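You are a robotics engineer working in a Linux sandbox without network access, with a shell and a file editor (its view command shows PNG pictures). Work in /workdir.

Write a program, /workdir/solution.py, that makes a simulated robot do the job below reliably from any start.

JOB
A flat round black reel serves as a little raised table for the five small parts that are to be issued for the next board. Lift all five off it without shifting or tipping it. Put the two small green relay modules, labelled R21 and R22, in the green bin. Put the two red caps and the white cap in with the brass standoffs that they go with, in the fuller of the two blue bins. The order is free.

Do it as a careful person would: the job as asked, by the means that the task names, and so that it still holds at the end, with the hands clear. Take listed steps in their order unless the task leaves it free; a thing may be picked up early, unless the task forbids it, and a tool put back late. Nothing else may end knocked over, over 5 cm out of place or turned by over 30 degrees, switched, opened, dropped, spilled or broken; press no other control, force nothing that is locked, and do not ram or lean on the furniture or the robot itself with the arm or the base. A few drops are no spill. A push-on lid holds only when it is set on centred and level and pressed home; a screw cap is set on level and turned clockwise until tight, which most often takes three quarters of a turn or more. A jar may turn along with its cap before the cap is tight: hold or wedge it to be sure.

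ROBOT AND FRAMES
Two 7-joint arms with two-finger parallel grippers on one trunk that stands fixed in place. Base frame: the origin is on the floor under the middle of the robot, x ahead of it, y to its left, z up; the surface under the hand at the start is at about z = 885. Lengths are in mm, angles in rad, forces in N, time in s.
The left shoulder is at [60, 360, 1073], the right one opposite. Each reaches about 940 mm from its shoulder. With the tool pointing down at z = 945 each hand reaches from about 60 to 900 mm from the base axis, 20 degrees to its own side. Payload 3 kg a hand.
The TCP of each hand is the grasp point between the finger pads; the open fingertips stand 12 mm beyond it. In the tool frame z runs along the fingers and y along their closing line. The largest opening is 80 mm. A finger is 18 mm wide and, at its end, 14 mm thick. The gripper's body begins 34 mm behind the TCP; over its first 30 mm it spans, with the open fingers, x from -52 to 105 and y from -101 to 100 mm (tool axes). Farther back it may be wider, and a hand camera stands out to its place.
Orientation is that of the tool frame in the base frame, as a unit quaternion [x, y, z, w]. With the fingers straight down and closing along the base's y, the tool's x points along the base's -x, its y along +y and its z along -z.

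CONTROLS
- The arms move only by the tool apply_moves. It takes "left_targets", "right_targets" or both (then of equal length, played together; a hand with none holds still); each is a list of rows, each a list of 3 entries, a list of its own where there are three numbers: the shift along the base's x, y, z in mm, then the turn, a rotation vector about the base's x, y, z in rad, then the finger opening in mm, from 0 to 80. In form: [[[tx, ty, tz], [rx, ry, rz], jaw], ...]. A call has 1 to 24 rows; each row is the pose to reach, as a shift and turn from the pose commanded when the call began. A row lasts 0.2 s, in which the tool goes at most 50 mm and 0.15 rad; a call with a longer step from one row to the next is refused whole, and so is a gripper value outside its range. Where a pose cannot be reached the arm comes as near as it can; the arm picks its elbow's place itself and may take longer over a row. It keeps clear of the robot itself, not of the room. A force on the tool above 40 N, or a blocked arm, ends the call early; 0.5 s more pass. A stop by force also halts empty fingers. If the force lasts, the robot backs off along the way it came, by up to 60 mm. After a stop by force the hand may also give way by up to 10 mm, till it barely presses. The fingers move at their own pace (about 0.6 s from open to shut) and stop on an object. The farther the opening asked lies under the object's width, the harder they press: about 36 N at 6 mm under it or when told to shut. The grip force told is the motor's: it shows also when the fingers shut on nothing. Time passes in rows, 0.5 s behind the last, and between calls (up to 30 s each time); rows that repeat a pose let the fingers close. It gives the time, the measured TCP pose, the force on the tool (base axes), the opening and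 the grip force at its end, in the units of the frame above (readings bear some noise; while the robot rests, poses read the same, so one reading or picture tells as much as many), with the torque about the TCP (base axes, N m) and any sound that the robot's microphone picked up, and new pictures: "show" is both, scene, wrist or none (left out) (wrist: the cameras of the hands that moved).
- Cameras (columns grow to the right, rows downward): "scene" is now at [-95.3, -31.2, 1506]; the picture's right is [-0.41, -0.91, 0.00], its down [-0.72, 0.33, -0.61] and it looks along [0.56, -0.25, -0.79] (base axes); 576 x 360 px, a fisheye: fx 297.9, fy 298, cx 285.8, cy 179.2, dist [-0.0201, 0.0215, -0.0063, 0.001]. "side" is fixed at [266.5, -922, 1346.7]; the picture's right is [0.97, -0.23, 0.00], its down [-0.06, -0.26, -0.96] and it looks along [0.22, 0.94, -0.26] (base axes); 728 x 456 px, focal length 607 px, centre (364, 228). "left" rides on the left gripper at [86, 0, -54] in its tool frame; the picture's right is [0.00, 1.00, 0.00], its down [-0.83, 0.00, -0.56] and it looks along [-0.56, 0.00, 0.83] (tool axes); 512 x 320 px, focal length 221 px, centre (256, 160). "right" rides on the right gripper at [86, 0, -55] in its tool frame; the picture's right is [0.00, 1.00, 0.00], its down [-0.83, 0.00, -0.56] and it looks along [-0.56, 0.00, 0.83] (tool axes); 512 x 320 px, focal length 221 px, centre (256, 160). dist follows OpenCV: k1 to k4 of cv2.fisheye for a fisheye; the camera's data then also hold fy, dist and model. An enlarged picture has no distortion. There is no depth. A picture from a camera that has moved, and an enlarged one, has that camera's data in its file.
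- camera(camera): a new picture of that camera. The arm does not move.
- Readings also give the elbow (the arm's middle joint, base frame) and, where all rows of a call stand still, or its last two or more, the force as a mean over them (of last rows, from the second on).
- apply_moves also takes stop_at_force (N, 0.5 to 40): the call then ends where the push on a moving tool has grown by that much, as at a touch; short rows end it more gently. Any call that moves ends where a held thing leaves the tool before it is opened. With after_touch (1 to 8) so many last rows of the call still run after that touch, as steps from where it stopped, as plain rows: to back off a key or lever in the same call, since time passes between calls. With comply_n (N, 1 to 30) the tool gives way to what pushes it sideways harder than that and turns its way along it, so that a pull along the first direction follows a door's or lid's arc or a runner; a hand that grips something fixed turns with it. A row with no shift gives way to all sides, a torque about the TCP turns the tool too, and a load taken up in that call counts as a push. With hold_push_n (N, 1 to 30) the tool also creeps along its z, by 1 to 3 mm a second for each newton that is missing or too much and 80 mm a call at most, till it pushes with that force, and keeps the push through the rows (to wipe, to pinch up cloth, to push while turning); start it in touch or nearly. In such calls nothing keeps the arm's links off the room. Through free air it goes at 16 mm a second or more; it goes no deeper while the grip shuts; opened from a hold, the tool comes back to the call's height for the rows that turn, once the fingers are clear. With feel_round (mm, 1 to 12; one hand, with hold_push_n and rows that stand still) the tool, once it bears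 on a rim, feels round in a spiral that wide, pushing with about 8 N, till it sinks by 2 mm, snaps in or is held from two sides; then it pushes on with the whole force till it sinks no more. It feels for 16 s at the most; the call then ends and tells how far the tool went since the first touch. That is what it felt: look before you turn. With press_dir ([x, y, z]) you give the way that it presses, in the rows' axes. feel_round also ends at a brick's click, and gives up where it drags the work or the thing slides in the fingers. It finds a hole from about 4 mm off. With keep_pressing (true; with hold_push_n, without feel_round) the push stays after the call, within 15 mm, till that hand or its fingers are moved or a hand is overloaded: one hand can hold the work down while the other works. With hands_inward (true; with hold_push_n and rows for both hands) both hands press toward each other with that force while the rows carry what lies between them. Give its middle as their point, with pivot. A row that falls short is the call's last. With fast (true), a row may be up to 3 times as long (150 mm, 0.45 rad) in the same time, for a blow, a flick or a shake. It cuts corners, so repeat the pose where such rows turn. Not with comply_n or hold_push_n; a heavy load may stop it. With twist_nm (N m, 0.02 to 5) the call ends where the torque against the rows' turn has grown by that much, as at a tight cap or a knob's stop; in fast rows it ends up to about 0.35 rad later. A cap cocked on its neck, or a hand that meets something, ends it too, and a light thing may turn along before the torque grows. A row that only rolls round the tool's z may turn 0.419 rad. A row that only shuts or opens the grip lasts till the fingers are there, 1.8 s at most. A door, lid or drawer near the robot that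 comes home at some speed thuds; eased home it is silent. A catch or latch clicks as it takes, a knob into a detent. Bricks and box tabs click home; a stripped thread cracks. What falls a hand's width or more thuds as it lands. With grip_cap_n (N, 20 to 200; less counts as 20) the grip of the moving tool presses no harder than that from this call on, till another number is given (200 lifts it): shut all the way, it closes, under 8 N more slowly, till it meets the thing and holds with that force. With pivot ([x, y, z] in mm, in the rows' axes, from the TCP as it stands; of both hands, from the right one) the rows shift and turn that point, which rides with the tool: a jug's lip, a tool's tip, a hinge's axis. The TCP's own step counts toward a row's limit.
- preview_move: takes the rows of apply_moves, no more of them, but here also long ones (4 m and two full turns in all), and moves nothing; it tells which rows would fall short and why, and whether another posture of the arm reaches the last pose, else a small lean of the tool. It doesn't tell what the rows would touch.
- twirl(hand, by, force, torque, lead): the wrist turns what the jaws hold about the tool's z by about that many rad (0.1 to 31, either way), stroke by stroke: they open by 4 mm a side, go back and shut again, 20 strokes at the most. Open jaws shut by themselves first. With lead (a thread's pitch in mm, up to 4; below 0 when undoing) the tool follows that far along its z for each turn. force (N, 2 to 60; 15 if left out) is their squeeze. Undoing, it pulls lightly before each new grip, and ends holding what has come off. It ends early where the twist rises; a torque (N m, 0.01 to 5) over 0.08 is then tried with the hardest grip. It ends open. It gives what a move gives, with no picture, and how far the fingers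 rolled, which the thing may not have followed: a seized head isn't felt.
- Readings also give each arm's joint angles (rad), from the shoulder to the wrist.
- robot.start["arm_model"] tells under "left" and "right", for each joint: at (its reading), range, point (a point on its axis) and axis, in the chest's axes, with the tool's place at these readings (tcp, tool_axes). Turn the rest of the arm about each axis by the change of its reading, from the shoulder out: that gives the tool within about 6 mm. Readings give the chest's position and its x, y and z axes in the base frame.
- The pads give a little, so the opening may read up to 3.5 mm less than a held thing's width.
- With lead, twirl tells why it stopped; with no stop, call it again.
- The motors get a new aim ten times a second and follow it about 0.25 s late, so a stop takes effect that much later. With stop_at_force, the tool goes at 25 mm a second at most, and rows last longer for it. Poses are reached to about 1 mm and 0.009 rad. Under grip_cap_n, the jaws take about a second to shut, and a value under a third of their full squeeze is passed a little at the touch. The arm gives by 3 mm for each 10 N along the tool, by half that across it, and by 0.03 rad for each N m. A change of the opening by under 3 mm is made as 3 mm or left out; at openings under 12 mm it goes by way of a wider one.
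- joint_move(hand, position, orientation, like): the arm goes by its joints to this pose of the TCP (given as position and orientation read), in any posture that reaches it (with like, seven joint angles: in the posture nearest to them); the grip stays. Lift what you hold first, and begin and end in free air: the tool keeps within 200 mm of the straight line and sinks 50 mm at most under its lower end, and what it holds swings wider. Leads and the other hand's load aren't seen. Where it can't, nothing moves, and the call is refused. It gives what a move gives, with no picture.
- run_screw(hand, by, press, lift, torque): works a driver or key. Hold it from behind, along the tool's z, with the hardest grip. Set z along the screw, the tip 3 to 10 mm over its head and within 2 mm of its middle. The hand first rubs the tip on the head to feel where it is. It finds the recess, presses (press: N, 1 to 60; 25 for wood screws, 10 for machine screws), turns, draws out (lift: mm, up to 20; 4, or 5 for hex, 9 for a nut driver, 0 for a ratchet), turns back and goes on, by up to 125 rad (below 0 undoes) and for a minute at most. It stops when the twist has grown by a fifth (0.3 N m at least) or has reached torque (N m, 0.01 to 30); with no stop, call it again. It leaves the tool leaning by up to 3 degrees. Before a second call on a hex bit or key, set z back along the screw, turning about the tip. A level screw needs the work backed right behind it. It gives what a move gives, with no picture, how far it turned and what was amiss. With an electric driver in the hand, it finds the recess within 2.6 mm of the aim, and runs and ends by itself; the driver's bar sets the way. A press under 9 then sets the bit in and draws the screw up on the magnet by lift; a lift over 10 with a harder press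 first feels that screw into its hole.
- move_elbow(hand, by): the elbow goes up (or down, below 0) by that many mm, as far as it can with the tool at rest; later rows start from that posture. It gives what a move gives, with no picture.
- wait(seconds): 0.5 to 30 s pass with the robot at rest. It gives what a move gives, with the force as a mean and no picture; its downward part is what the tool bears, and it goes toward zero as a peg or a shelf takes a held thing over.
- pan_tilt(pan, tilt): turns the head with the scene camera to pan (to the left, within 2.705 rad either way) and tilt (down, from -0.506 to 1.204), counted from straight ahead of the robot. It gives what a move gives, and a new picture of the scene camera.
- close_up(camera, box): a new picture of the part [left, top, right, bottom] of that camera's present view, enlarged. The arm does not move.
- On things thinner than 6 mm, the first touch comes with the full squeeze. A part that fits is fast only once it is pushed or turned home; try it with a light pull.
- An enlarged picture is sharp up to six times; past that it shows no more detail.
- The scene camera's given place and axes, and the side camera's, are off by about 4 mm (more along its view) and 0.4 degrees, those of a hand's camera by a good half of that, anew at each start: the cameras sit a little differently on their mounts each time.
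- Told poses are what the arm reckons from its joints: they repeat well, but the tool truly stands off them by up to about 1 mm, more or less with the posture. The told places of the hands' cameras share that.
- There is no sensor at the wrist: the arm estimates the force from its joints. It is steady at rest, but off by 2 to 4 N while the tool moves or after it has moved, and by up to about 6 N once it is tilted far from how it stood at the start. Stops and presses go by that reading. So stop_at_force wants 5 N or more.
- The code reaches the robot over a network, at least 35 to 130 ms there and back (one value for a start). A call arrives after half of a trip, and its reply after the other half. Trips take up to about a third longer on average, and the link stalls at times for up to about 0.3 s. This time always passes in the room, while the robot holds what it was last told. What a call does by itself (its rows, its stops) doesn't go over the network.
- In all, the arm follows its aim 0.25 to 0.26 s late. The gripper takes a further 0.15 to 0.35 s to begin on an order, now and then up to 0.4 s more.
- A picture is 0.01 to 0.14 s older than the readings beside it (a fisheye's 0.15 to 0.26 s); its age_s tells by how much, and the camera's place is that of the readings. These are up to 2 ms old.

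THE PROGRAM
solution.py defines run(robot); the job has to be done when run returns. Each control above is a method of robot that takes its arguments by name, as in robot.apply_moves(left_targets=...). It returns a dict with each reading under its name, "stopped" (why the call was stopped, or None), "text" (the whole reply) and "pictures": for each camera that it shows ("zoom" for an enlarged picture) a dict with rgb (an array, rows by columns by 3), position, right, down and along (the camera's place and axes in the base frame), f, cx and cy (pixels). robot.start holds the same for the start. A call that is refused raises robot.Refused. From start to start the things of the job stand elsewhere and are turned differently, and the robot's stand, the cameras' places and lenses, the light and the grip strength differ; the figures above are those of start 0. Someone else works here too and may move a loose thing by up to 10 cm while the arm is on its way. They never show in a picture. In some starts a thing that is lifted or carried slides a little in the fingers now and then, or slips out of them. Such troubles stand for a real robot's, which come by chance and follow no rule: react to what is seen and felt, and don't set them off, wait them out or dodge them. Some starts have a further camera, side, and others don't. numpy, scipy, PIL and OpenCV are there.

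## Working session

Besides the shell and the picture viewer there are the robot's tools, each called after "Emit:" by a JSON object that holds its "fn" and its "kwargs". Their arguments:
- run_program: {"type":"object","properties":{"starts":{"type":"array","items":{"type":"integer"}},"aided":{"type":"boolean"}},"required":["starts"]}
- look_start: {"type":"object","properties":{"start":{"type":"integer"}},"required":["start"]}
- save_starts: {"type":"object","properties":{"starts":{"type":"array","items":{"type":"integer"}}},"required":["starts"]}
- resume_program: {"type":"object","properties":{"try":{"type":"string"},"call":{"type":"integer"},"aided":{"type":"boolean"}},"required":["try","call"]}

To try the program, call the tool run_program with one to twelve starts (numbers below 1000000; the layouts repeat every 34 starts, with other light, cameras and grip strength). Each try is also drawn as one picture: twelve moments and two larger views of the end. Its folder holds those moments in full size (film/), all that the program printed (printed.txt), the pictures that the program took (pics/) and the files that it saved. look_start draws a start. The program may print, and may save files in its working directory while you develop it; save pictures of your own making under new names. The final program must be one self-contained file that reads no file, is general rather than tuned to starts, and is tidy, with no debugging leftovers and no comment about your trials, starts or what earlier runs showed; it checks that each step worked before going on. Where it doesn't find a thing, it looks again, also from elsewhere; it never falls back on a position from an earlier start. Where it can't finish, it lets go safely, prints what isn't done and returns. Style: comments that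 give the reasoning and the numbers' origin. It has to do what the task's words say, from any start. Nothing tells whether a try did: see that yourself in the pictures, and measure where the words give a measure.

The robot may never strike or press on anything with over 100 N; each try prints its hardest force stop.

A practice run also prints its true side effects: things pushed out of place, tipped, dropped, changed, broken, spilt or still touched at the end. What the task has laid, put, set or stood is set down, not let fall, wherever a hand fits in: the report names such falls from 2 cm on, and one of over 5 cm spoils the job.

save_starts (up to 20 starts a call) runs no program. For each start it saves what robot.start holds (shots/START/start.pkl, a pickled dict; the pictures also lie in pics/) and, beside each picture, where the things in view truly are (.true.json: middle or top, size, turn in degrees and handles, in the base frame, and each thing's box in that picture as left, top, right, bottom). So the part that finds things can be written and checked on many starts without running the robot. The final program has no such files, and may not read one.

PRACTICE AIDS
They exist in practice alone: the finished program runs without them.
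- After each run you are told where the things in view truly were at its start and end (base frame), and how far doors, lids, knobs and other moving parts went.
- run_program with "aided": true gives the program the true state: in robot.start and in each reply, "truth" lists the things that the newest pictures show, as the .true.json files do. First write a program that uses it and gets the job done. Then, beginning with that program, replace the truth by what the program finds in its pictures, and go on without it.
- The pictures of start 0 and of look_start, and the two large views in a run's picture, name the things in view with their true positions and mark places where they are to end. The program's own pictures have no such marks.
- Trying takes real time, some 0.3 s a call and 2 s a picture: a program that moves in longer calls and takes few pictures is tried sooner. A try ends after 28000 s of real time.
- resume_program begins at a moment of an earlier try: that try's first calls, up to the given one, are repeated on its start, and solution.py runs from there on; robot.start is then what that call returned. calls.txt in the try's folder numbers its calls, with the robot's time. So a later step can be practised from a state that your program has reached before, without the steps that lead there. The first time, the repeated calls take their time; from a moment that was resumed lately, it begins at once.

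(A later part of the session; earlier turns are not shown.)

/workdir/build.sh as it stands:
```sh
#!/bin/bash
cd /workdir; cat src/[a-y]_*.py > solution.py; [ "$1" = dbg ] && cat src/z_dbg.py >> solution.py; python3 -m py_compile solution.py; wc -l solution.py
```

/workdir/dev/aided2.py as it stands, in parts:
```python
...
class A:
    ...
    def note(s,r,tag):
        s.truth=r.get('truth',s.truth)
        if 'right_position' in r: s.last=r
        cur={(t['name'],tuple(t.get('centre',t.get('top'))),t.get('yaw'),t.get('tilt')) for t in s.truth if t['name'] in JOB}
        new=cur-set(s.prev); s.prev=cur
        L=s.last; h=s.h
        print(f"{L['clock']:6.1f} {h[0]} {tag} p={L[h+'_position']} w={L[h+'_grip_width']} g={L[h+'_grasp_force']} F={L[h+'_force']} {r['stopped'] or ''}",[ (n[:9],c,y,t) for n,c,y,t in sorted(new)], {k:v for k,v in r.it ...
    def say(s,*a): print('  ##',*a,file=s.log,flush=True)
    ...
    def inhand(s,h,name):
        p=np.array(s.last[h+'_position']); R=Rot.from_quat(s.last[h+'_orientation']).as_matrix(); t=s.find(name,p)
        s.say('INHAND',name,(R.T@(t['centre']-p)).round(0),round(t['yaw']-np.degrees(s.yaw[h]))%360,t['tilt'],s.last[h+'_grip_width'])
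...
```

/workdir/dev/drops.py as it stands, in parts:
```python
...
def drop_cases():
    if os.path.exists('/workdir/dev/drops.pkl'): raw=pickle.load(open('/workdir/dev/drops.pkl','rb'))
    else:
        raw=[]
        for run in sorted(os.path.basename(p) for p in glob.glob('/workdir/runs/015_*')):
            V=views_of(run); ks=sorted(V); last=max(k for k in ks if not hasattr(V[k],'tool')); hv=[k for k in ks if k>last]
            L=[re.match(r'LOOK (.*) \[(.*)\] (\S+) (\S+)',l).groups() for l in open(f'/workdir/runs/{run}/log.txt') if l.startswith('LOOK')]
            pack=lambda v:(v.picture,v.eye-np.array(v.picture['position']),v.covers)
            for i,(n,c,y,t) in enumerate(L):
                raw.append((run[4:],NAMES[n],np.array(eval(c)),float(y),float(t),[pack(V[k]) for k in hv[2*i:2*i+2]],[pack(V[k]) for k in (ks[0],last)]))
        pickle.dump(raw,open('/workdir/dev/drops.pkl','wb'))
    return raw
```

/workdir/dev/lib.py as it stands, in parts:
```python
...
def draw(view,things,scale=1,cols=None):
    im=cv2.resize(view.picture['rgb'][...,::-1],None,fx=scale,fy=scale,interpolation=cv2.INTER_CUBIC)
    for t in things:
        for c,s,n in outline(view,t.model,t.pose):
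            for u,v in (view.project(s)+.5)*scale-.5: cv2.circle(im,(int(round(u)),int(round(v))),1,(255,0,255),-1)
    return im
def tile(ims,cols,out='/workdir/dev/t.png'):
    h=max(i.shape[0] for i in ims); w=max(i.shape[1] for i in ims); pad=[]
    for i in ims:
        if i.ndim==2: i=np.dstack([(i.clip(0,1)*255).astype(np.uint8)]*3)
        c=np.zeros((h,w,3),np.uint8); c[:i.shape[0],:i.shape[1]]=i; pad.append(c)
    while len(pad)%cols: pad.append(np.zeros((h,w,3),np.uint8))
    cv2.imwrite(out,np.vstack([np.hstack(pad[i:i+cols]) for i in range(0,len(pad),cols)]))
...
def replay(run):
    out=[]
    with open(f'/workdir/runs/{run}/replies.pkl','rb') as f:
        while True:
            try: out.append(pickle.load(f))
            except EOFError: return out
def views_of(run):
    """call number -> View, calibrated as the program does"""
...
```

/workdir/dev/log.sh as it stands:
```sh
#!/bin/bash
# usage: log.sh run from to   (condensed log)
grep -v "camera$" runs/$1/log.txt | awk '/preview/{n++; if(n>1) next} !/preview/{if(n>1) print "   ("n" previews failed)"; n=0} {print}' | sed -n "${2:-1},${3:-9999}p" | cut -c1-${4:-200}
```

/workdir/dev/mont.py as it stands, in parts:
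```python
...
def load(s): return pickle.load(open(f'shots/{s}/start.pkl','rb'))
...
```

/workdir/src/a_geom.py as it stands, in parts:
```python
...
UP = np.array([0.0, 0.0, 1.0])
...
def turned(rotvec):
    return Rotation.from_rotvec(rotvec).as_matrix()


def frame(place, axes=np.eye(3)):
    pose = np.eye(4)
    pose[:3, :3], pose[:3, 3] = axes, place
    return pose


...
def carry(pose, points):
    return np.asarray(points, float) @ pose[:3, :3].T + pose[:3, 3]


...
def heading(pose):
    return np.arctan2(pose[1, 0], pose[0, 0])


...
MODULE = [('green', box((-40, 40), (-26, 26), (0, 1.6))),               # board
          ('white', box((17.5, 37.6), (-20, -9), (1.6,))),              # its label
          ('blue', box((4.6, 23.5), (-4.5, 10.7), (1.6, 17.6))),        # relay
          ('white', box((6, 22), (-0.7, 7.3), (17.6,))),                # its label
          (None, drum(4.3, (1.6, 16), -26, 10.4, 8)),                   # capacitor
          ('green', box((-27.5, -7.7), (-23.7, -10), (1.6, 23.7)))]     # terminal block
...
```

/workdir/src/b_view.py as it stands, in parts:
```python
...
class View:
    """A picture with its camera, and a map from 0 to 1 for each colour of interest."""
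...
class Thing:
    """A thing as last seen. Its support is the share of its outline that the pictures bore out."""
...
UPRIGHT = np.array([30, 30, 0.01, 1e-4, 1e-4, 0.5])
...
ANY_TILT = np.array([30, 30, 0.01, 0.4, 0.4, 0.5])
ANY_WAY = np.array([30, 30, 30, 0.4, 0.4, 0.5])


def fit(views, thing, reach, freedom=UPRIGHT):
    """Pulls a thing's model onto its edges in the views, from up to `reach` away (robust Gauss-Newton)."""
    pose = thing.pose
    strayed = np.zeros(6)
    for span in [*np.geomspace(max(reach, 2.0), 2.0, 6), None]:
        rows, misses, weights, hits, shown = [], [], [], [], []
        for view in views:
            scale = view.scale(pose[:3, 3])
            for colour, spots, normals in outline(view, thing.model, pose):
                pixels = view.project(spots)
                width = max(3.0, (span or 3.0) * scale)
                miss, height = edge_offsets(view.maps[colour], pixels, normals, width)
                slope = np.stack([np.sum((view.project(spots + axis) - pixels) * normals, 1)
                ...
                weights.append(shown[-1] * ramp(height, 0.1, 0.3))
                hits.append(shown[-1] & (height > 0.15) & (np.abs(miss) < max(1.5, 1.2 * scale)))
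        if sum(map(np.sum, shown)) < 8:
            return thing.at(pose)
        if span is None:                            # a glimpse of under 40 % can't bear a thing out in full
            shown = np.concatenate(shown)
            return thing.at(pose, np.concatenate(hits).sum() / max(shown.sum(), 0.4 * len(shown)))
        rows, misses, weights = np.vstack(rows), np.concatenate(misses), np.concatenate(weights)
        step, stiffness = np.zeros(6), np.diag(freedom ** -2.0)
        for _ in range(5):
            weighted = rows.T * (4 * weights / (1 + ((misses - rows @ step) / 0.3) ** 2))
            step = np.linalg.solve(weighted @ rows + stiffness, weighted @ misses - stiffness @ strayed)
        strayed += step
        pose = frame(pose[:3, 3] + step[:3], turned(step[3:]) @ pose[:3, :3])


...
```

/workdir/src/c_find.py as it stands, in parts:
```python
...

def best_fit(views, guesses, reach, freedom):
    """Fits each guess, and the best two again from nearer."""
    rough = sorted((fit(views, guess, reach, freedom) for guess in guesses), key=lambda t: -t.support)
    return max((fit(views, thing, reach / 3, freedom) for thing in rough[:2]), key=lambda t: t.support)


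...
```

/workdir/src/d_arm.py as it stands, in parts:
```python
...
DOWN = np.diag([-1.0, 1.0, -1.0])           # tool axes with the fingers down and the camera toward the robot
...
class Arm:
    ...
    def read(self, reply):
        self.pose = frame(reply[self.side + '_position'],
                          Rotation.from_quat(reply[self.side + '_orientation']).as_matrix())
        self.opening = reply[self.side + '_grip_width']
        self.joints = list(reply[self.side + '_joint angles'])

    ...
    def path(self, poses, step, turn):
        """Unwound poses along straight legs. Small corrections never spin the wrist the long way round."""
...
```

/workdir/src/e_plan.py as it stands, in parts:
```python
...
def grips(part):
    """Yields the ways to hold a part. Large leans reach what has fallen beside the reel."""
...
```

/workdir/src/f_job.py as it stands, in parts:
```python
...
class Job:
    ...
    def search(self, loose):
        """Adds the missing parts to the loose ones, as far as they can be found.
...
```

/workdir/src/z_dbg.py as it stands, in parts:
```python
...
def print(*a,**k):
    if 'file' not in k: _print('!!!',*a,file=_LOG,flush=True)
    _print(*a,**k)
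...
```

```bash
cd /workdir && ls runs/014_start14 runs/015* | head -30; ls -la . dev; git log --oneline 2>/dev/null | head
```

```text
runs/014_start14:
calls.txt
film
film.png
log.txt
pics
printed.txt
replies.pkl
solution.py

runs/015_start16:
calls.txt
film
film.png
log.txt
pics
printed.txt
replies.pkl
solution.py

runs/015_start21:
calls.txt
film
film.png
log.txt
pics
printed.txt
replies.pkl
solution.py

.:
total 104
drwxr-xr-x  9 agent agent  4096 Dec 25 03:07 .
drwxr-xr-x 22 root  root   4096 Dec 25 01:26 ..
drwxr-xr-x  2 agent agent  4096 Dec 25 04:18 __pycache__
-rwxr-xr-x  1 agent agent   163 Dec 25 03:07 build.sh
drwxr-xr-x  2 agent agent  4096 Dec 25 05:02 dev
drwxr-xr-x  2 agent agent  4096 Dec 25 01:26 pics
drwxr-xr-x 50 agent agent  4096 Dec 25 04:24 runs
drwxr-xr-x 36 agent agent  4096 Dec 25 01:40 shots
-rw-r--r--  1 agent agent 62306 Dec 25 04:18 solution.py
drwxr-xr-x  2 agent agent  4096 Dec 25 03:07 src
drwxr-xr-x  3 agent agent  4096 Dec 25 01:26 start0

dev:
total 94704
drwxr-xr-x 2 agent agent     4096 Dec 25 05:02 .
drwxr-xr-x 9 agent agent     4096 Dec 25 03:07 ..
-rw-r--r-- 1 agent agent     6288 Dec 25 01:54 aided1.py
-rw-r--r-- 1 agent agent     8199 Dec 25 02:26 aided2.py
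-rw-r--r-- 1 agent agent     3791 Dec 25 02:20 alib.py
-rw-r--r-- 1 agent agent  4944551 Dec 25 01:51 calpics.pkl
-rw-r--r-- 1 agent agent     1475 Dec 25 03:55 collect.py
-rw-r--r-- 1 agent agent     2418 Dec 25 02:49 collect1.py
-rw-r--r-- 1 agent agent  5450387 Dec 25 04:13 cv_013_start0.pkl
-rw-r--r-- 1 agent agent  3468377 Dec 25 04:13 cv_014_start11.pkl
-rw-r--r-- 1 agent agent  5945639 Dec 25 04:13 cv_014_start14.pkl
-rw-r--r-- 1 agent agent  4954701 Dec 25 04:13 cv_014_start19.pkl
-rw-r--r-- 1 agent agent  3963816 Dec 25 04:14 cv_014_start21.pkl
-rw-r--r-- 1 agent agent  5450211 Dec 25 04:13 cv_014_start7.pkl
-rw-r--r-- 1 agent agent  3468315 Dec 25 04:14 cv_015_start16.pkl
-rw-r--r-- 1 agent agent  3468326 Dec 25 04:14 cv_015_start21.pkl
-rw-r--r-- 1 agent agent  3468334 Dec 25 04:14 cv_015_start22.pkl
-rw-r--r-- 1 agent agent  3468349 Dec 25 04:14 cv_015_start7.pkl
-rw-r--r-- 1 agent agent 30887988 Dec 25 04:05 drops.pkl
-rw-r--r-- 1 agent agent      915 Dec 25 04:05 drops.py
-rw-r--r-- 1 agent agent      786 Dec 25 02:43 f3.py
-rw-r--r-- 1 agent agent      639 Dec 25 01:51 fing.py
-rw-r--r-- 1 agent agent      658 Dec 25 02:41 fing2.py
-rw-r--r-- 1 agent agent      610 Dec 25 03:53 j.py
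-rw-r--r-- 1 agent agent     2230 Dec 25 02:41 kink.py
-rw-r--r-- 1 agent agent     2910 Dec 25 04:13 lib.py
-rwxr-xr-x 1 agent agent      246 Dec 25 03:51 log.sh
-rw-r--r-- 1 agent agent  3256866 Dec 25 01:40 m_a.png
-rw-r--r-- 1 agent agent  3052667 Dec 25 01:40 m_b.png
-rw-r--r-- 1 agent agent  3114253 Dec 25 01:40 m_c.png
-rw-r--r-- 1 agent agent  3145408 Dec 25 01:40 m_d.png
-rw-r--r-- 1 agent agent      453 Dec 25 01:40 mont.py
-rw-r--r-- 1 agent agent      602 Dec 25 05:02 pv.py
-rw-r--r-- 1 agent agent  2548784 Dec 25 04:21 t.png
-rw-r--r-- 1 agent agent      454 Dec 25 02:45 t1.py
-rw-r--r-- 1 agent agent  2733210 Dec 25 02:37 t2.png
-rw-r--r-- 1 agent agent      866 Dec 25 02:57 t2.py
-rw-r--r-- 1 agent agent     1018 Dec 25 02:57 t3.py
-rw-r--r-- 1 agent agent     1578 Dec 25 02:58 t4.py
-rw-r--r-- 1 agent agent     1153 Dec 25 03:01 t5.py
-rw-r--r-- 1 agent agent      183 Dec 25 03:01 t6.py
-rw-r--r-- 1 agent agent      755 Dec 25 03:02 t7.py
-rw-r--r-- 1 agent agent     1022 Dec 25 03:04 t8.py
-rw-r--r-- 1 agent agent      993 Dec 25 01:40 table.py
-rw-r--r-- 1 agent agent      498 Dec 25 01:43 tile.py
-rw-r--r-- 1 agent agent     3374 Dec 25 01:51 tri.py
-rw-r--r-- 1 agent agent      725 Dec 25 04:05 v1.py
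-rw-r--r-- 1 agent agent      775 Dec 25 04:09 v2.py
-rw-r--r-- 1 agent agent     1317 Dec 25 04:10 v3.py
-rw-r--r-- 1 agent agent     2467 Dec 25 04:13 v4.py
-rw-r--r-- 1 agent agent      825 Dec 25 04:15 v5.py
-rw-r--r-- 1 agent agent     2121 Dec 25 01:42 xlib.py
```

```bash
cd /workdir && grep -n -A14 "def rows" runs/014_start14/solution.py; grep -n -A12 "def can_follow" runs/014_start14/solution.py; grep -n "can_follow" runs/014_start14/solution.py;  grep -h "plan" runs/016_start21/log.txt | cut -c1-120; grep -c preview runs/016_start21/log.txt
```

```text
465:    def rows(self, states):
466-        base = self.base()
467-        return [[(state[:3] - base[:3, 3]).tolist(),
468-                 Rotation.from_matrix(turned([*state[4:], 0]) @ turned(state[3] * UP) @ DOWN
469-                                      @ base[:3, :3].T).as_rotvec().tolist(), self.jaw] for state in states]
470-
471-    def can_follow(self, poses):
472-        try:
473-            reply = self.robot.preview_move(**{self.side + '_targets': self.rows(self.path(poses, 600, 1.2))})
474-        except self.robot.Refused:
475-            return False
476-        return 'fall short' not in reply['text']
477-
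478-    def follow(self, poses, step=42.0, **options):
479-        """Goes through the poses and tells why it was stopped, or None."""
471:    def can_follow(self, poses):
472-        try:
473-            reply = self.robot.preview_move(**{self.side + '_targets': self.rows(self.path(poses, 600, 1.2))})
474-        except self.robot.Refused:
475-            return False
476-        return 'fall short' not in reply['text']
477-
478-    def follow(self, poses, step=42.0, **options):
479-        """Goes through the poses and tells why it was stopped, or None."""
480-        states = self.path(poses, step, 0.12)
481-        states.append(states[-1])                   # a still row lets the hand settle for a picture
482-        for first in range(0, len(states), 22):
483-            part = states[first:first + 22]
471:    def can_follow(self, poses):
741:            if arm.can_follow(self.route(poses[0]) + poses[1:]):
862:            if arm.can_follow([*self.route(tool), self.aloft(tool), self.aloft(above), above, goal]):
898:                         if arm.can_follow([*self.route(raised(tool, 55)), tool])), None)
    plan [] -> <grip w15.2 [14.0, 3.1, 16.6] c0.0 y180> (10.5s)
    plan [] -> <grip w15.2 [14.0, 3.1, 19.4] c3.0 y180> (13.6s)
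    plan [] -> <grip w18.0 [-0.0, 0.0, 15.5] c0.0 y-127> (4.7s)
    plan [] -> <grip w18.0 [-0.0, -0.0, 15.5] c0.0 y-154> (5.1s)
    plan [] -> <grip w18.0 [-0.0, -0.0, 15.5] c0.0 y-176> (5.8s)
1
```

```bash
cd /workdir && python3 - <<'E'
p='src/d_arm.py'; s=open(p).read()
a=s.index("    def rows(self, states):"); b=s.index("    def can_follow")
s=s[:a]+'''    def rows(self, states):
        """Each turn runs on from the last one, also past pi, since the robot blends one into the next."""
        base, rows, last = self.base(), [], np.zeros(3)
        for state in states:
            axes = turned([*state[4:], 0]) @ turned(state[3] * UP) @ DOWN
            short = Rotation.from_matrix(axes @ base[:3, :3].T).as_rotvec()
            long = short * (1 - 2 * np.pi / max(np.linalg.norm(short), 1e-9))
            last = long if np.linalg.norm(long - last) < np.linalg.norm(short - last) else short
            rows.append([(state[:3] - base[:3, 3]).tolist(), last.tolist(), self.jaw])
        return rows

'''+s[b:]
open(p,'w').write(s)
E
./build.sh dbg; dev/log.sh 016_start6 1 75 170 | tail -42; dev/log.sh 016_start29 1 75 170 | tail -50
```

```text
1208 solution.py
#39 62s r [499, 75, 955] w=14.3  ('mod', 488, 85, 950, -62, 0)
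#40 65s r [498, 76, 904] w=14.3  ('mod', 488, 86, 900, -63, 0)
#41 66s r [498, 76, 904] w=21.3 
#42 67s r [498, 76, 919] w=21.3 
#43 68s r [498, 76, 960] w=21.3 
#45 71s r [429, 134, 1040] w=80.1 
#47 73s r [455, 84, 1043] w=80.1 
    fit [] -> <green bin [462.6, 72.4, 885.0] y-153 t0 s0.85> 
    find_parts [module green] -> [<module [490.6, 86.7, 899.8] y-64 t0 s0.73>] 
#50 76s r [390, -39, 1074] w=80.1 
#52 78s r [415, -87, 1093] w=80.1 
    fit [] -> <reel [421.3, -100.4, 964.3] y0 t0 s0.89> 
    find_parts [module] -> [<module [456.7, -53.5, 976.1] y-90 t0 s0.66>] 
    find_parts [red cap] -> [<red cap [376.0, -160.6, 973.3] y-4 t0 s0.91> <red cap [376.2, -40.4, 973.3] y-8 t0 s0.86>] 
    find_parts [white cap] -> [<white cap [350.6, -100.8, 973.3] y-5 t0 s0.79> <white cap [439.9, -81.9, 969.2] y174 t72 s0.62>] 
    plan [] -> <grip w15.2 [14.0, 3.1, 16.6] c0.0 y180> (13.3s)
#55 89s r [460, -67, 1041] w=27.3 
#56 91s r [460, -68, 1012] w=27.3 
    fit [] -> <module [455.6, -52.8, 976.1] y-90 t0 s0.76> 
#58 93s r [459, -67, 981] w=27.3 
    fit [] -> <module [455.6, -52.0, 976.1] y-90 t0 s0.71> 
#60 95s r [459, -67, 981] w=14.3 
#61 96s r [458, -66, 1001] w=14.3  ('mod', 454, -52, 997, -91, 0)
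    spots [module] -> [[2.07 right [431.0, 72.0, 911.0]] [-4.20 right [473.0, 85.0, 933.0]]] 
#63 101s r [435, 54, 1040] w=14.3  ('mod', 448, 48, 1036, 137, 1)
#64 103s r [431, 71, 966] w=14.3  ('mod', 440, 60, 962, 117, 1)
    fit [] -> <green bin [461.3, 73.5, 885.0] y-153 t0 s0.79> 
#66 104s r [430, 73, 960] w=14.3  ('mod', 440, 63, 957, 117, 0)
#67 108s r [430, 73, 911] w=14.3  ('mod', 440, 62, 907, 117, 0)
#68 109s r [430, 73, 911] w=21.3  ('mod', 441, 62, 900, 117, 0)
#69 110s r [430, 73, 926] w=21.3 
#70 111s r [429, 73, 966] w=21.3 
#72 114s r [522, 34, 1040] w=80.1 
#74 116s r [475, 65, 1044] w=80.1 
    fit [] -> <green bin [460.7, 72.9, 885.0] y-153 t0 s0.85> 
    find_parts [module green] -> [<module [439.2, 61.1, 899.8] y116 t0 s0.81>] 
#77 120s r [478, -137, 1073] w=80.1 
#79 122s r [433, -108, 1094] w=80.1 
    fit [] -> <reel [419.5, -100.5, 964.3] y1 t0 s0.99> 
    find_parts [module] -> [] 
    find_parts [red cap] -> [<red cap [374.4, -40.1, 973.3] y0 t0 s0.93> <red cap [374.6, -161.0, 973.3] y10 t0 s0.87>] 
    find_parts [white cap] -> [<white cap [349.2, -100.9, 973.3] y-12 t0 s0.79>] 
#31 56s r [409, -110, 984] w=26.9 
    fit [] -> <module [406.4, -97.0, 976.6] y-91 t0 s0.84> 
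#33 58s r [409, -111, 984] w=14.0  ('mod', 404, -97, 977, -91, 0)
#34 59s r [408, -112, 1003] w=14.0  ('mod', 404, -98, 996, -91, 0)
    spots [module] -> [[5.86 right [404.0, 141.0, 906.0]] [5.06 right [381.0, 156.0, 906.0]]] 
#36 64s r [404, 141, 962] w=14.0  ('mod', 391, 146, 943, -38, 30)
    fit [] -> <green bin [376.0, 125.7, 885.0] y-129 t0 s0.74> 
#38 65s r [406, 140, 956] w=14.0  ('mod', 393, 144, 937, -38, 30)
#39 67s r [407, 141, 937] w=14.0 stopped in row 8 (right hand): the force on the tool changed by as much as was asked; the commanded pose now l ('mod', 393, 145, 918, -38
#40 68s r [405, 140, 961] w=14.0  ('mod', 392, 144, 942, -38, 29)
#42 71s r [319, 171, 1132] w=14.0  ('mod', 306, 175, 1114, -39, 28)
    find_fixtures [green bin] -> [<green bin [375.9, 124.7, 885.0] y-129 t0 s0.97>] 
    spots [module] -> [[4.98 right [385.0, 158.0, 906.0]] [2.86 right [400.0, 160.0, 906.0]]] 
#45 77s r [364, 162, 1070] w=14.0  ('mod', 376, 173, 1054, -159, 17)
#46 80s r [385, 159, 961] w=14.0  ('mod', 396, 154, 942, 142, 29)
#47 camera ('mod', 396, 154, 943, 142, 29)
    fit [] -> <green bin [374.6, 126.8, 885.0] y-129 t0 s0.80> 
#48 82s r [384, 161, 957] w=14.0  ('mod', 394, 157, 938, 142, 29)
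#49 84s r [384, 161, 936] w=14.0 stopped in row 8 (right hand): the force on the tool changed by as much as was asked; the commanded pose now l ('mod', 394, 156, 917, 141
#50 85s r [384, 160, 962] w=14.0  ('mod', 395, 155, 943, 141, 28)
#52 87s r [430, 80, 1132] w=14.0  ('mod', 442, 76, 1114, 141, 26)
    find_fixtures [green bin] -> [<green bin [374.4, 126.7, 885.0] y-129 t0 s0.93>] 
    spots [module] -> [[2.86 right [399.0, 162.0, 906.0]] [2.86 right [386.0, 137.0, 906.0]]] 
#54 preview right hand would fall short: row 5, 6, 7, 8 (row 5: joint 7 at its end (1 is at the shoulder); short by 5.0 mm and 1.309 rad; another posture of the arm reach
#56 93s r [386, 137, 962] w=14.0  ('mod', 390, 149, 943, -129, 27)
    fit [] -> <green bin [375.0, 126.0, 885.0] y-129 t0 s0.96> 
#58 94s r [387, 136, 956] w=14.0  ('mod', 391, 148, 938, -129, 27)
#59 97s r [387, 136, 935] w=14.0 stopped in row 8 (right hand): the force on the tool changed by as much as was asked; the commanded pose now l ('mod', 391, 149, 917, -12
#60 98s r [387, 136, 962] w=14.0  ('mod', 390, 148, 943, -128, 27)
#62 100s r [419, 181, 1132] w=14.0  ('mod', 423, 194, 1114, -129, 26)
    find_fixtures [green bin] -> [<green bin [373.2, 123.6, 885.0] y-129 t0 s0.92>] 
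    spots [module] -> [[2.86 right [398.0, 159.0, 906.0]] [1.77 right [405.0, 142.0, 906.0]]] 
#64 preview right hand would fall short: row 5, 6, 7 (row 5: joint 7 at its end (1 is at the shoulder); short by 2.0 mm and 0.401 rad; another posture of the arm reaches 
#66 106s r [405, 142, 961] w=14.0  ('mod', 391, 147, 943, -39, 27)
    fit [] -> <green bin [375.4, 125.0, 885.0] y-129 t0 s0.70> 
#68 107s r [408, 142, 957] w=14.0  ('mod', 394, 147, 939, -39, 27)
#69 110s r [408, 143, 935] w=14.0 stopped in row 8 (right hand): the force on the tool changed by as much as was asked; the commanded pose now l ('mod', 395, 148, 917, -3
#70 111s r [407, 142, 961] w=14.0  ('mod', 394, 147, 943, -39, 27)
#72 113s r [318, 168, 1131] w=14.0  ('mod', 305, 173, 1113, -38, 26)
    find_fixtures [green bin] -> [<green bin [375.9, 124.9, 885.0] y-129 t0 s0.89>] 
!!! Trying again: no way was found to set the module down in the green bin.
#74 117s r [410, -111, 1009] w=14.0  ('mod', 405, -97, 992, -91, 24) ('reel', 370, -50, 959, -90, 0) ('wht', 300, -50, 975, -90, 0)
#75 120s r [410, -111, 987] w=14.0  ('mod', 405, -95, 977, -90, 0)
#76 121s r [410, -111, 987] w=21.1 
#77 123s r [409, -112, 998] w=21.1 
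#78 124s r [409, -112, 1039] w=21.1 
#80 126s r [372, 18, 1074] w=79.6 
#82 128s r [371, -36, 1094] w=79.6 
    fit [] -> <reel [370.7, -50.7, 964.8] y-171 t0 s0.80> 
    find_parts [module] -> [<module [405.8, -3.7, 976.6] y-90 t0 s0.74> <module [406.2, -96.1, 976.6] y-91 t0 s0.67>] 
```

```bash
cd /workdir && cat dev/lib.py dev/tile.py; ls runs/016_start29/pics | head -20; grep -n "plan" runs/01[346]*/log.txt | grep -v "16.6\|15.5\|None" | cut -c1-140
```

```text
import glob,sys,pickle,json
src=''.join(open(f).read() for f in sorted(glob.glob('/workdir/src/[a-y]_*.py')))
exec(compile(src,'sol','exec'),globals())
np.set_printoptions(precision=2,suppress=True,linewidth=170)
def draw(view,things,scale=1,cols=None):
    im=cv2.resize(view.picture['rgb'][...,::-1],None,fx=scale,fy=scale,interpolation=cv2.INTER_CUBIC)
    for t in things:
        for c,s,n in outline(view,t.model,t.pose):
            for u,v in (view.project(s)+.5)*scale-.5: cv2.circle(im,(int(round(u)),int(round(v))),1,(255,0,255),-1)
    return im
def tile(ims,cols,out='/workdir/dev/t.png'):
    h=max(i.shape[0] for i in ims); w=max(i.shape[1] for i in ims); pad=[]
    for i in ims:
        if i.ndim==2: i=np.dstack([(i.clip(0,1)*255).astype(np.uint8)]*3)
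        c=np.zeros((h,w,3),np.uint8); c[:i.shape[0],:i.shape[1]]=i; pad.append(c)
    while len(pad)%cols: pad.append(np.zeros((h,w,3),np.uint8))
    cv2.imwrite(out,np.vstack([np.hstack(pad[i:i+cols]) for i in range(0,len(pad),cols)]))
def toolof(r,h): return frame(r[h+'_position'],Rotation.from_quat(r[h+'_orientation']).as_matrix())
NAMES={'relay module':'module','red dust cap':'red cap','white dust cap':'white cap','green pass bin':'green bin','main standoff bin':'blue bin','spare standoff bin':'blue bin','component reel':'reel'}
def truths(truth):
    out=[]
    for t in truth:
        k=NAMES.get(t['name'])
        if k is None: continue
        if 'top' in t: out.append(Thing(k,level(t['top'][0],t['top'][1],t['top'][2]-3,np.radians(t['yaw']))))
        elif t['name'] not in ('green pass bin','main standoff bin'): out.append(Thing(k,level(t['centre'][0],t['centre'][1],t['foot_top_z'][k=='reel'],np.radians(t['yaw']))))
    return out
def mkview(pic,pose,opening,shift):
    return View(pic,pose[:3,:3]@shift,[carry(pose,s) for s in finger_solids(opening)])
def err(t,g): return np.r_[t.place-g.place,np.degrees((heading(t.pose)-heading(g.pose)+np.pi)%(2*np.pi)-np.pi),t.support]
DATA=sorted(glob.glob('/workdir/runs/01[12]_*/data.pkl'))
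def replay(run):
    out=[]
    with open(f'/workdir/runs/{run}/replies.pkl','rb') as f:
        while True:
            try: out.append(pickle.load(f))
            except EOFError: return out
def views_of(run):
    """call number -> View, calibrated as the program does"""
    calls=replay(run)
    class R:
        start=calls[0][2]
        def camera(s,camera): return s.reply
    r=R(); arms={h:Arm(r,h) for h in ('left','right')}; V={}
    for n,(name,kw,rep) in enumerate(calls):
        if rep is None: continue
        if name=='apply_moves':
            for a in arms.values(): a.read(rep)
        if name=='camera':
            r.reply=rep
            V[n]=arms[kw['camera']].view() if kw['camera'] in arms else View(rep['pictures'][kw['camera']])
            V[n].truth=rep.get('truth',[])
            if kw['camera'] in arms: V[n].tool=arms[kw['camera']].pose
    return V
import sys,cv2,numpy as np
out,cols=sys.argv[1],int(sys.argv[2]); fs=sys.argv[3:]
ims=[cv2.imread(f) for f in fs]
h=max(i.shape[0] for i in ims); w=max(i.shape[1] for i in ims)
pad=[]
for f,i in zip(fs,ims):
    c=np.zeros((h,w,3),np.uint8); c[:i.shape[0],:i.shape[1]]=i; cv2.putText(c,f.split('/')[-1][:-4],(4,14),0,.45,(0,255,255),1); pad.append(c)
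while len(pad)%cols: pad.append(np.zeros((h,w,3),np.uint8))
cv2.imwrite(out,np.vstack([np.hstack(pad[i:i+cols]) for i in range(0,len(pad),cols)]))
000_left.json
000_left.png
000_right.json
000_right.png
000_scene.json
000_scene.png
000_side.json
000_side.png
003_left.json
003_left.png
007_right.json
007_right.png
008_scene.json
008_scene.png
009_scene.json
009_scene.png
013_right.json
013_right.png
015_right.json
015_right.png
runs/013_start0/log.txt:64:    plan [] -> <grip w15.2 [14.0, 3.1, 18.5] c1.5 y0> (37.6s)
runs/014_start19/log.txt:56:    plan [] -> <grip w18.9 [14.0, 5.1, 18.5] c2.2 y90> (7.9s)
runs/014_start21/log.txt:79:    plan [] -> <grip w15.2 [14.0, 3.1, 18.5] c1.5 y0> (16.2s)
runs/014_start7/log.txt:59:    plan [] -> <grip w15.2 [14.0, 3.1, 18.5] c1.5 y180> (4.3s)
runs/014_start7/log.txt:108:    plan [] -> <grip w15.2 [14.0, 3.1, 18.5] c1.5 y180> (5.9s)
runs/014_start7/log.txt:156:    plan [] -> <grip w15.2 [14.0, 3.1, 18.5] c1.5 y180> (5.7s)
runs/014_start7/log.txt:204:    plan [] -> <grip w15.2 [14.0, 3.1, 18.5] c1.5 y180> (5.1s)
runs/014_start7/log.txt:252:    plan [] -> <grip w15.2 [14.0, 3.1, 18.5] c1.5 y180> (5.6s)
runs/014_start7/log.txt:300:    plan [] -> <grip w15.2 [14.0, 3.1, 18.5] c1.5 y180> (6.0s)
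runs/016_start21/log.txt:66:    plan [] -> <grip w15.2 [14.0, 3.1, 19.4] c3.0 y180> (13.6s)
runs/016_start29/log.txt:31:    plan [] -> <grip w15.2 [14.0, 3.1, 18.5] c1.5 y180> (20.4s)
runs/016_start29/log.txt:98:    plan [] -> <grip w15.2 [14.0, 3.1, 18.5] c1.5 y180> (8.6s)
```

```bash
cd /workdir && cat > dev/h1.py <<'E'
exec(open('/workdir/dev/lib.py').read())
V=views_of('016_start29')
ns=[32,37,47,57,67]
print(list(V))
tile([cv2.resize(V[n].picture['rgb'][...,::-1],None,fx=1.5,fy=1.5) for n in ns]+[cv2.resize(views_of('016_start22')[49].picture['rgb'][...,::-1],None,fx=1.5,fy=1.5)],2)
print([t for t in V[47].truth if 'relay' in t['name']])
E
python3 dev/h1.py; dev/log.sh 016_start29 26 36 170;  dev/log.sh 016_start29 80 110 170
```

```text
[3, 6, 8, 11, 13, 16, 20, 23, 25, 30, 32, 37, 43, 47, 53, 57, 63, 67, 73, 81, 83, 87, 89, 95, 103, 105, 108, 110, 114, 116, 122, 130, 132, 135, 137, 200, 202, 265, 267, 330, 332, 395, 397, 460, 462, 525, 527, 590, 592, 655, 657, 720, 722, 785, 787]
[{'name': 'relay module', 'centre': [405.0, -3.0, 977.0], 'size': [80.0, 52.0, 24.0], 'yaw': -90.0, 'tilt': 0, 'foot_top_z': [965.0, 989.0]}, {'name': 'relay module', 'centre': [396.0, 154.0, 943.0], 'size': [80.0, 52.0, 24.0], 'yaw': 142.0, 'tilt': 29, 'foot_top_z': [913.0, 972.0]}]
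#31 56s r [409, -110, 984] w=26.9 
    fit [] -> <module [406.4, -97.0, 976.6] y-91 t0 s0.84> 
#33 58s r [409, -111, 984] w=14.0  ('mod', 404, -97, 977, -91, 0)
#34 59s r [408, -112, 1003] w=14.0  ('mod', 404, -98, 996, -91, 0)
    spots [module] -> [[5.86 right [404.0, 141.0, 906.0]] [5.06 right [381.0, 156.0, 906.0]]] 
#36 64s r [404, 141, 962] w=14.0  ('mod', 391, 146, 943, -38, 30)
    fit [] -> <green bin [376.0, 125.7, 885.0] y-129 t0 s0.74> 
#38 65s r [406, 140, 956] w=14.0  ('mod', 393, 144, 937, -38, 30)
#39 67s r [407, 141, 937] w=14.0 stopped in row 8 (right hand): the force on the tool changed by as much as was asked; the commanded pose now l ('mod', 393, 145, 918, -38
#40 68s r [405, 140, 961] w=14.0  ('mod', 392, 144, 942, -38, 29)
#42 71s r [319, 171, 1132] w=14.0  ('mod', 306, 175, 1114, -39, 28)
#86 138s r [408, -26, 1014] w=27.7 
    fit [] -> <module [405.8, -0.8, 976.6] y-90 t0 s0.73> 
#88 141s r [409, -15, 983] w=27.7 
    fit [] -> <module [405.7, 0.8, 976.6] y-89 t0 s0.71> 
#90 143s r [409, -15, 983] w=14.0  ('mod', 404, -3, 977, -90, 0)
#91 144s r [409, -15, 1003] w=14.0  ('mod', 404, -2, 997, -91, 0)
    spots [module] -> [[4.31 right [347.0, 112.0, 906.0]] [2.86 right [400.0, 160.0, 906.0]]] 
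#93 149s r [355, 95, 1040] w=14.0  ('mod', 367, 94, 1032, 158, 4)
#94 152s r [348, 112, 961] w=14.0  ('mod', 359, 107, 955, 141, 0)
    fit [] -> <green bin [375.0, 125.9, 885.0] y-129 t0 s0.73> 
#96 153s r [346, 113, 957] w=14.0  ('mod', 357, 108, 950, 141, 0)
#97 156s r [346, 113, 907] w=14.0  ('mod', 357, 108, 900, 141, 0)
#98 158s r [346, 112, 907] w=21.1  ('mod', 358, 108, 900, 141, 0)
#99 159s r [346, 112, 921] w=21.1 
#100 160s r [346, 112, 962] w=21.1 
#102 164s r [446, 115, 1040] w=80.0 
#104 166s r [390, 123, 1044] w=80.0 
    fit [] -> <green bin [374.3, 126.4, 885.0] y-129 t0 s0.84> 
    find_parts [module green] -> [<module [357.2, 107.6, 899.8] y140 t0 s0.85>] 
#107 169s r [439, -62, 1074] w=80.0 
#109 171s r [384, -53, 1093] w=80.0 
    fit [] -> <reel [370.2, -49.5, 964.8] y-169 t0 s0.93> 
    find_parts [module] -> [<module [405.8, -94.9, 976.6] y-91 t0 s0.82>] 
    find_parts [red cap] -> [<red cap [325.0, -109.7, 973.8] y12 t0 s1.00> <red cap [325.3, 10.9, 973.8] y6 t0 s1.00>] 
    find_parts [white cap] -> [<white cap [300.0, -49.4, 973.8] y-1 t0 s0.85>] 
    plan [] -> <grip w15.2 [14.0, 3.1, 16.6] c0.0 y180> (7.7s)
#112 181s r [409, -108, 1042] w=27.7 
#113 183s r [409, -109, 1013] w=27.7 
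    fit [] -> <module [406.6, -94.8, 976.6] y-91 t0 s0.83> 
#115 186s r [409, -109, 982] w=27.7 
    fit [] -> <module [406.6, -94.3, 976.6] y-91 t0 s0.83> 
```

View /workdir/dev/t.png

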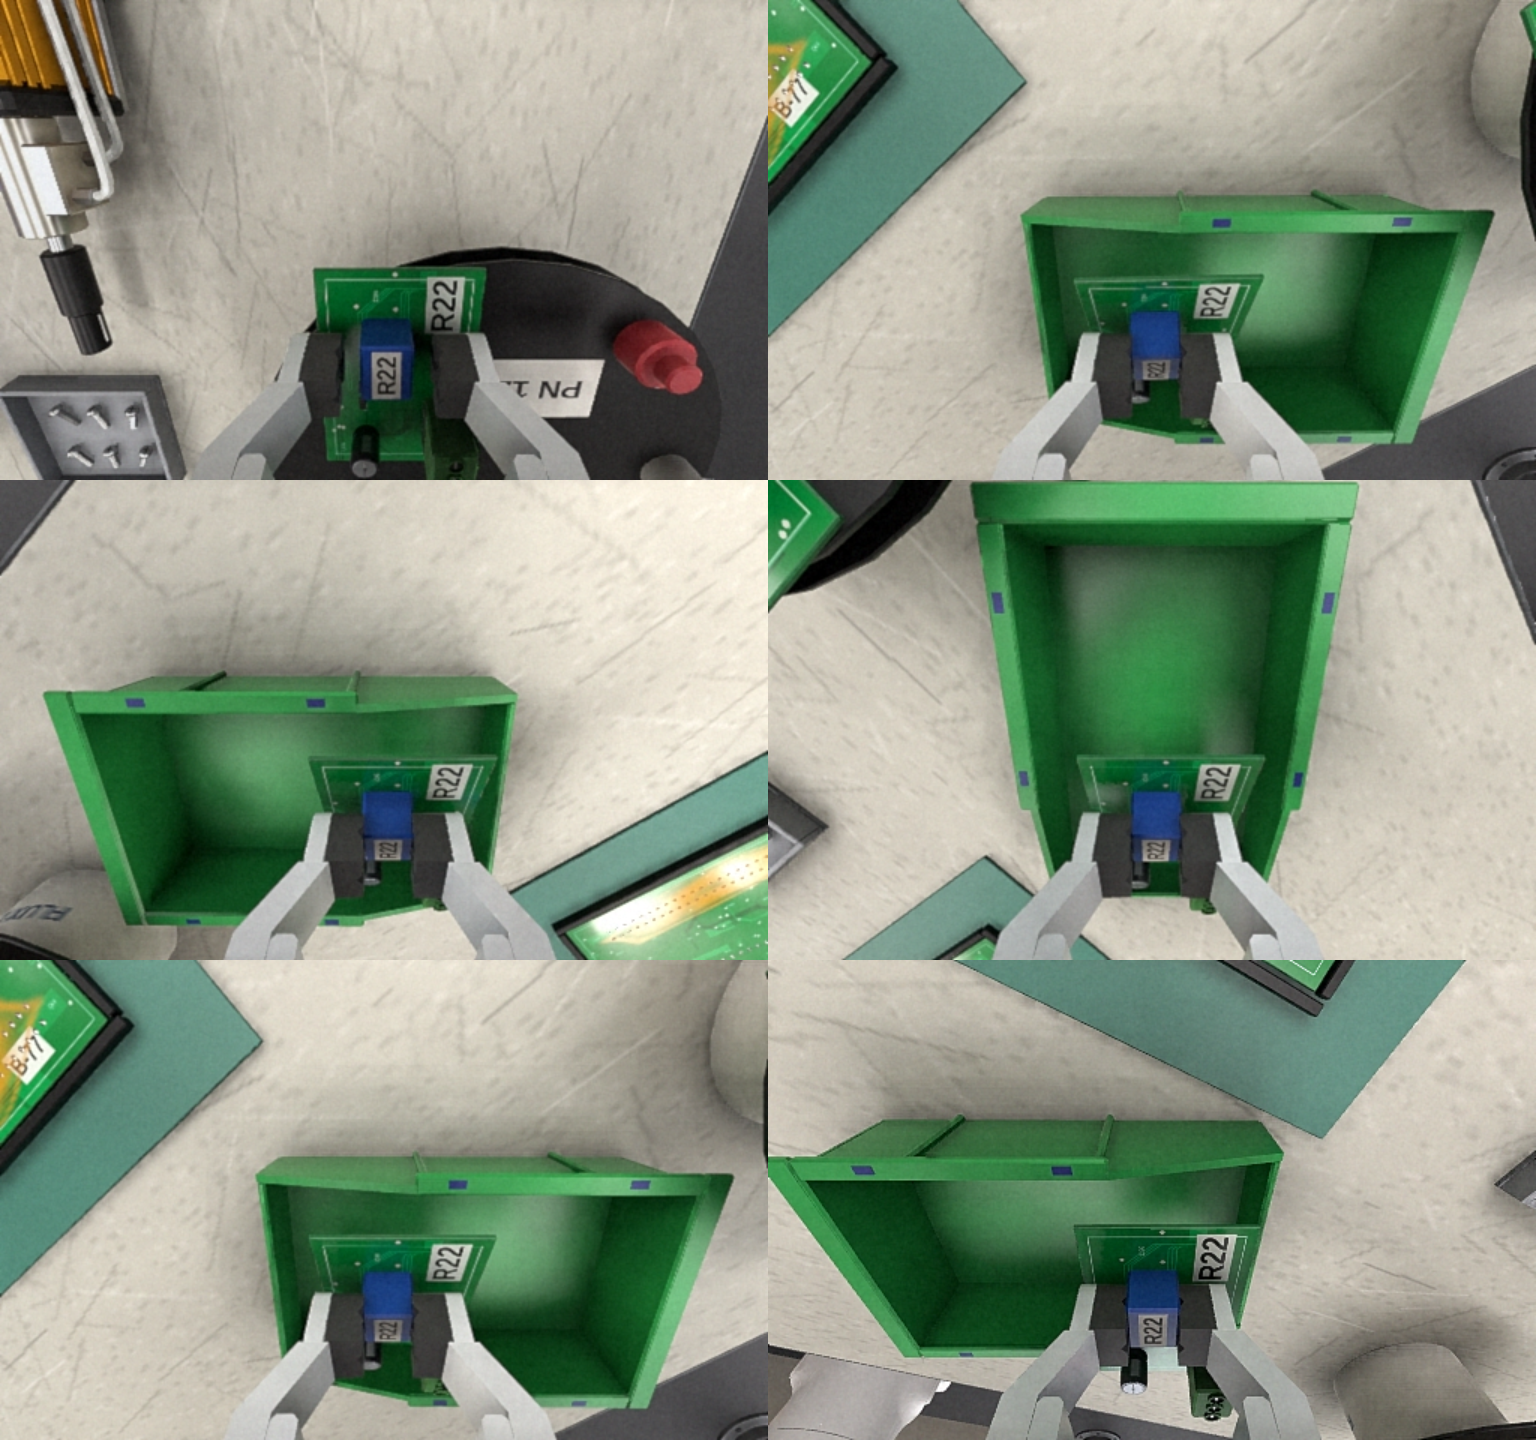

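```bash
cd /workdir && python3 - <<'E'
p='src/b_view.py'; s=open(p).read()
s=s.replace('''def fit(views, thing, reach, freedom=UPRIGHT):
    """Pulls a thing's model onto its edges in the views, from up to `reach` away (robust Gauss-Newton)."""
    pose = thing.pose
    strayed = np.zeros(6)
''','''def fit(views, thing, reach, freedom=UPRIGHT, axes=np.eye(3)):
    """Pulls a thing's model onto its edges in the views, from up to `reach` away (robust Gauss-Newton)."""
    pose, strayed = thing.pose, np.zeros(6)
    springs = np.kron(np.eye(2), axes) / freedom
    stiffness = springs @ springs.T
''').replace("        step, stiffness = np.zeros(6), np.diag(freedom ** -2.0)\n","        step = np.zeros(6)\n")
s=s.replace('''ANY_WAY = np.array([30, 30, 30, 0.4, 0.4, 0.5])
''','''ANY_WAY = np.array([30, 30, 30, 0.4, 0.4, 0.5])
BETWEEN_PADS = np.array([5, 1, 5, 1e-4, 0.3, 1e-4])        # in tool axes
''')
open(p,'w').write(s)
p='src/c_find.py'; s=open(p).read()
s=s.replace('''def best_fit(views, guesses, reach, freedom):''','''def best_fit(views, guesses, reach, *freedom):''').replace("fit(views, guess, reach, freedom) for guess","fit(views, guess, reach, *freedom) for guess").replace("fit(views, thing, reach / 3, freedom) for thing","fit(views, thing, reach / 3, *freedom) for thing")
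open(p,'w').write(s)
E
cat > dev/h2.py <<'E'
exec(open('/workdir/dev/lib.py').read())
import os,re,time
cache='/workdir/dev/inhand.pkl'
if not os.path.exists(cache):
    out=[]
    for run in sorted(glob.glob('/workdir/runs/01[346]_*')):
        run=os.path.basename(run)
        calls=replay(run); V=views_of(run)
        log=open(f'/workdir/runs/{run}/log.txt').read().split('\n'); grip=None
        for line in log:
            m=re.search(r'plan .*grip w([\d.]+) \[(.*)\] c([\d.]+) y(-?\d+)',line)
            if m: grip=(float(m[1]),np.array(eval('['+m[2]+']')),float(m[3]),int(m[4]))
            m=re.match(r'#(\d+) camera',line)
            if m and grip and grip[0]!=18.0:
                n=int(m[1]); r=calls[n][2]; h=calls[n][1]['camera']
                if h!='scene' and 10<r[h+'_grip_width']<20 and r[h+'_grasp_force']>10:
                    v=V[n]; t=min([t for t in v.truth if 'relay' in t['name']],key=lambda t:np.linalg.norm(t['centre']-v.tool[:3,3]))
                    out.append((run,n,v.picture,v.eye-np.array(v.picture['position']),v.covers,v.tool,grip,t))
    pickle.dump(out,open(cache,'wb'))
D=pickle.load(open(cache,'rb'))
model=[(None if c=='green' else c,p) for c,p in MODULE]
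ims=[]
for run,n,pic,shift,covers,tool,g,t in D:
    v=View(pic,shift,covers)
    cands=[x for x in grips(Thing('module',np.eye(4))) if x.width==g[0] and np.allclose(x.pose[:3,3],g[1],atol=.06) and abs((np.degrees(heading(x.pose@frame([0,0,0],DOWN)))-g[3]+180)%360-180)<3]
    grip=max(cands,key=lambda x:(tool@np.linalg.inv(x.pose))[2,2])
    t0=time.time()
    guesses=[Thing('module',tool@frame([0,0,sink],turned([0,a,0]))@np.linalg.inv(grip.pose),model) for a in (0,-.3,.3,-.6,.6) for sink in (0,5)]
    s=best_fit([v],guesses,4,BETWEEN_PADS,tool[:3,:3])
    nom=guesses[0]
    print(run,n,g[0],g[3],'true tilt',t['tilt'],'foot',t['foot_top_z'][0],'| nominal foot %.0f'%nom.foot,'| seen tilt %.0f foot %.0f s%.2f'%(np.degrees(np.arccos(s.pose[2,2])),s.foot,s.support),'err',carry(s.pose,[0,0,11.85])-t['centre'],'%.1fs'%(time.time()-t0))
    ims.append(draw(v,[s],2)[250:640,330:730])
tile(ims[:40],8)
E
python3 dev/h2.py
```

```text
Traceback (most recent call last):
  File "/workdir/dev/h2.py", line 16, in <module>
    if h!='scene' and 10<r[h+'_grip_width']<20 and r[h+'_grasp_force']>10:
                         ~^^^^^^^^^^^^^^^^^
KeyError: 'right_grip_width'
```

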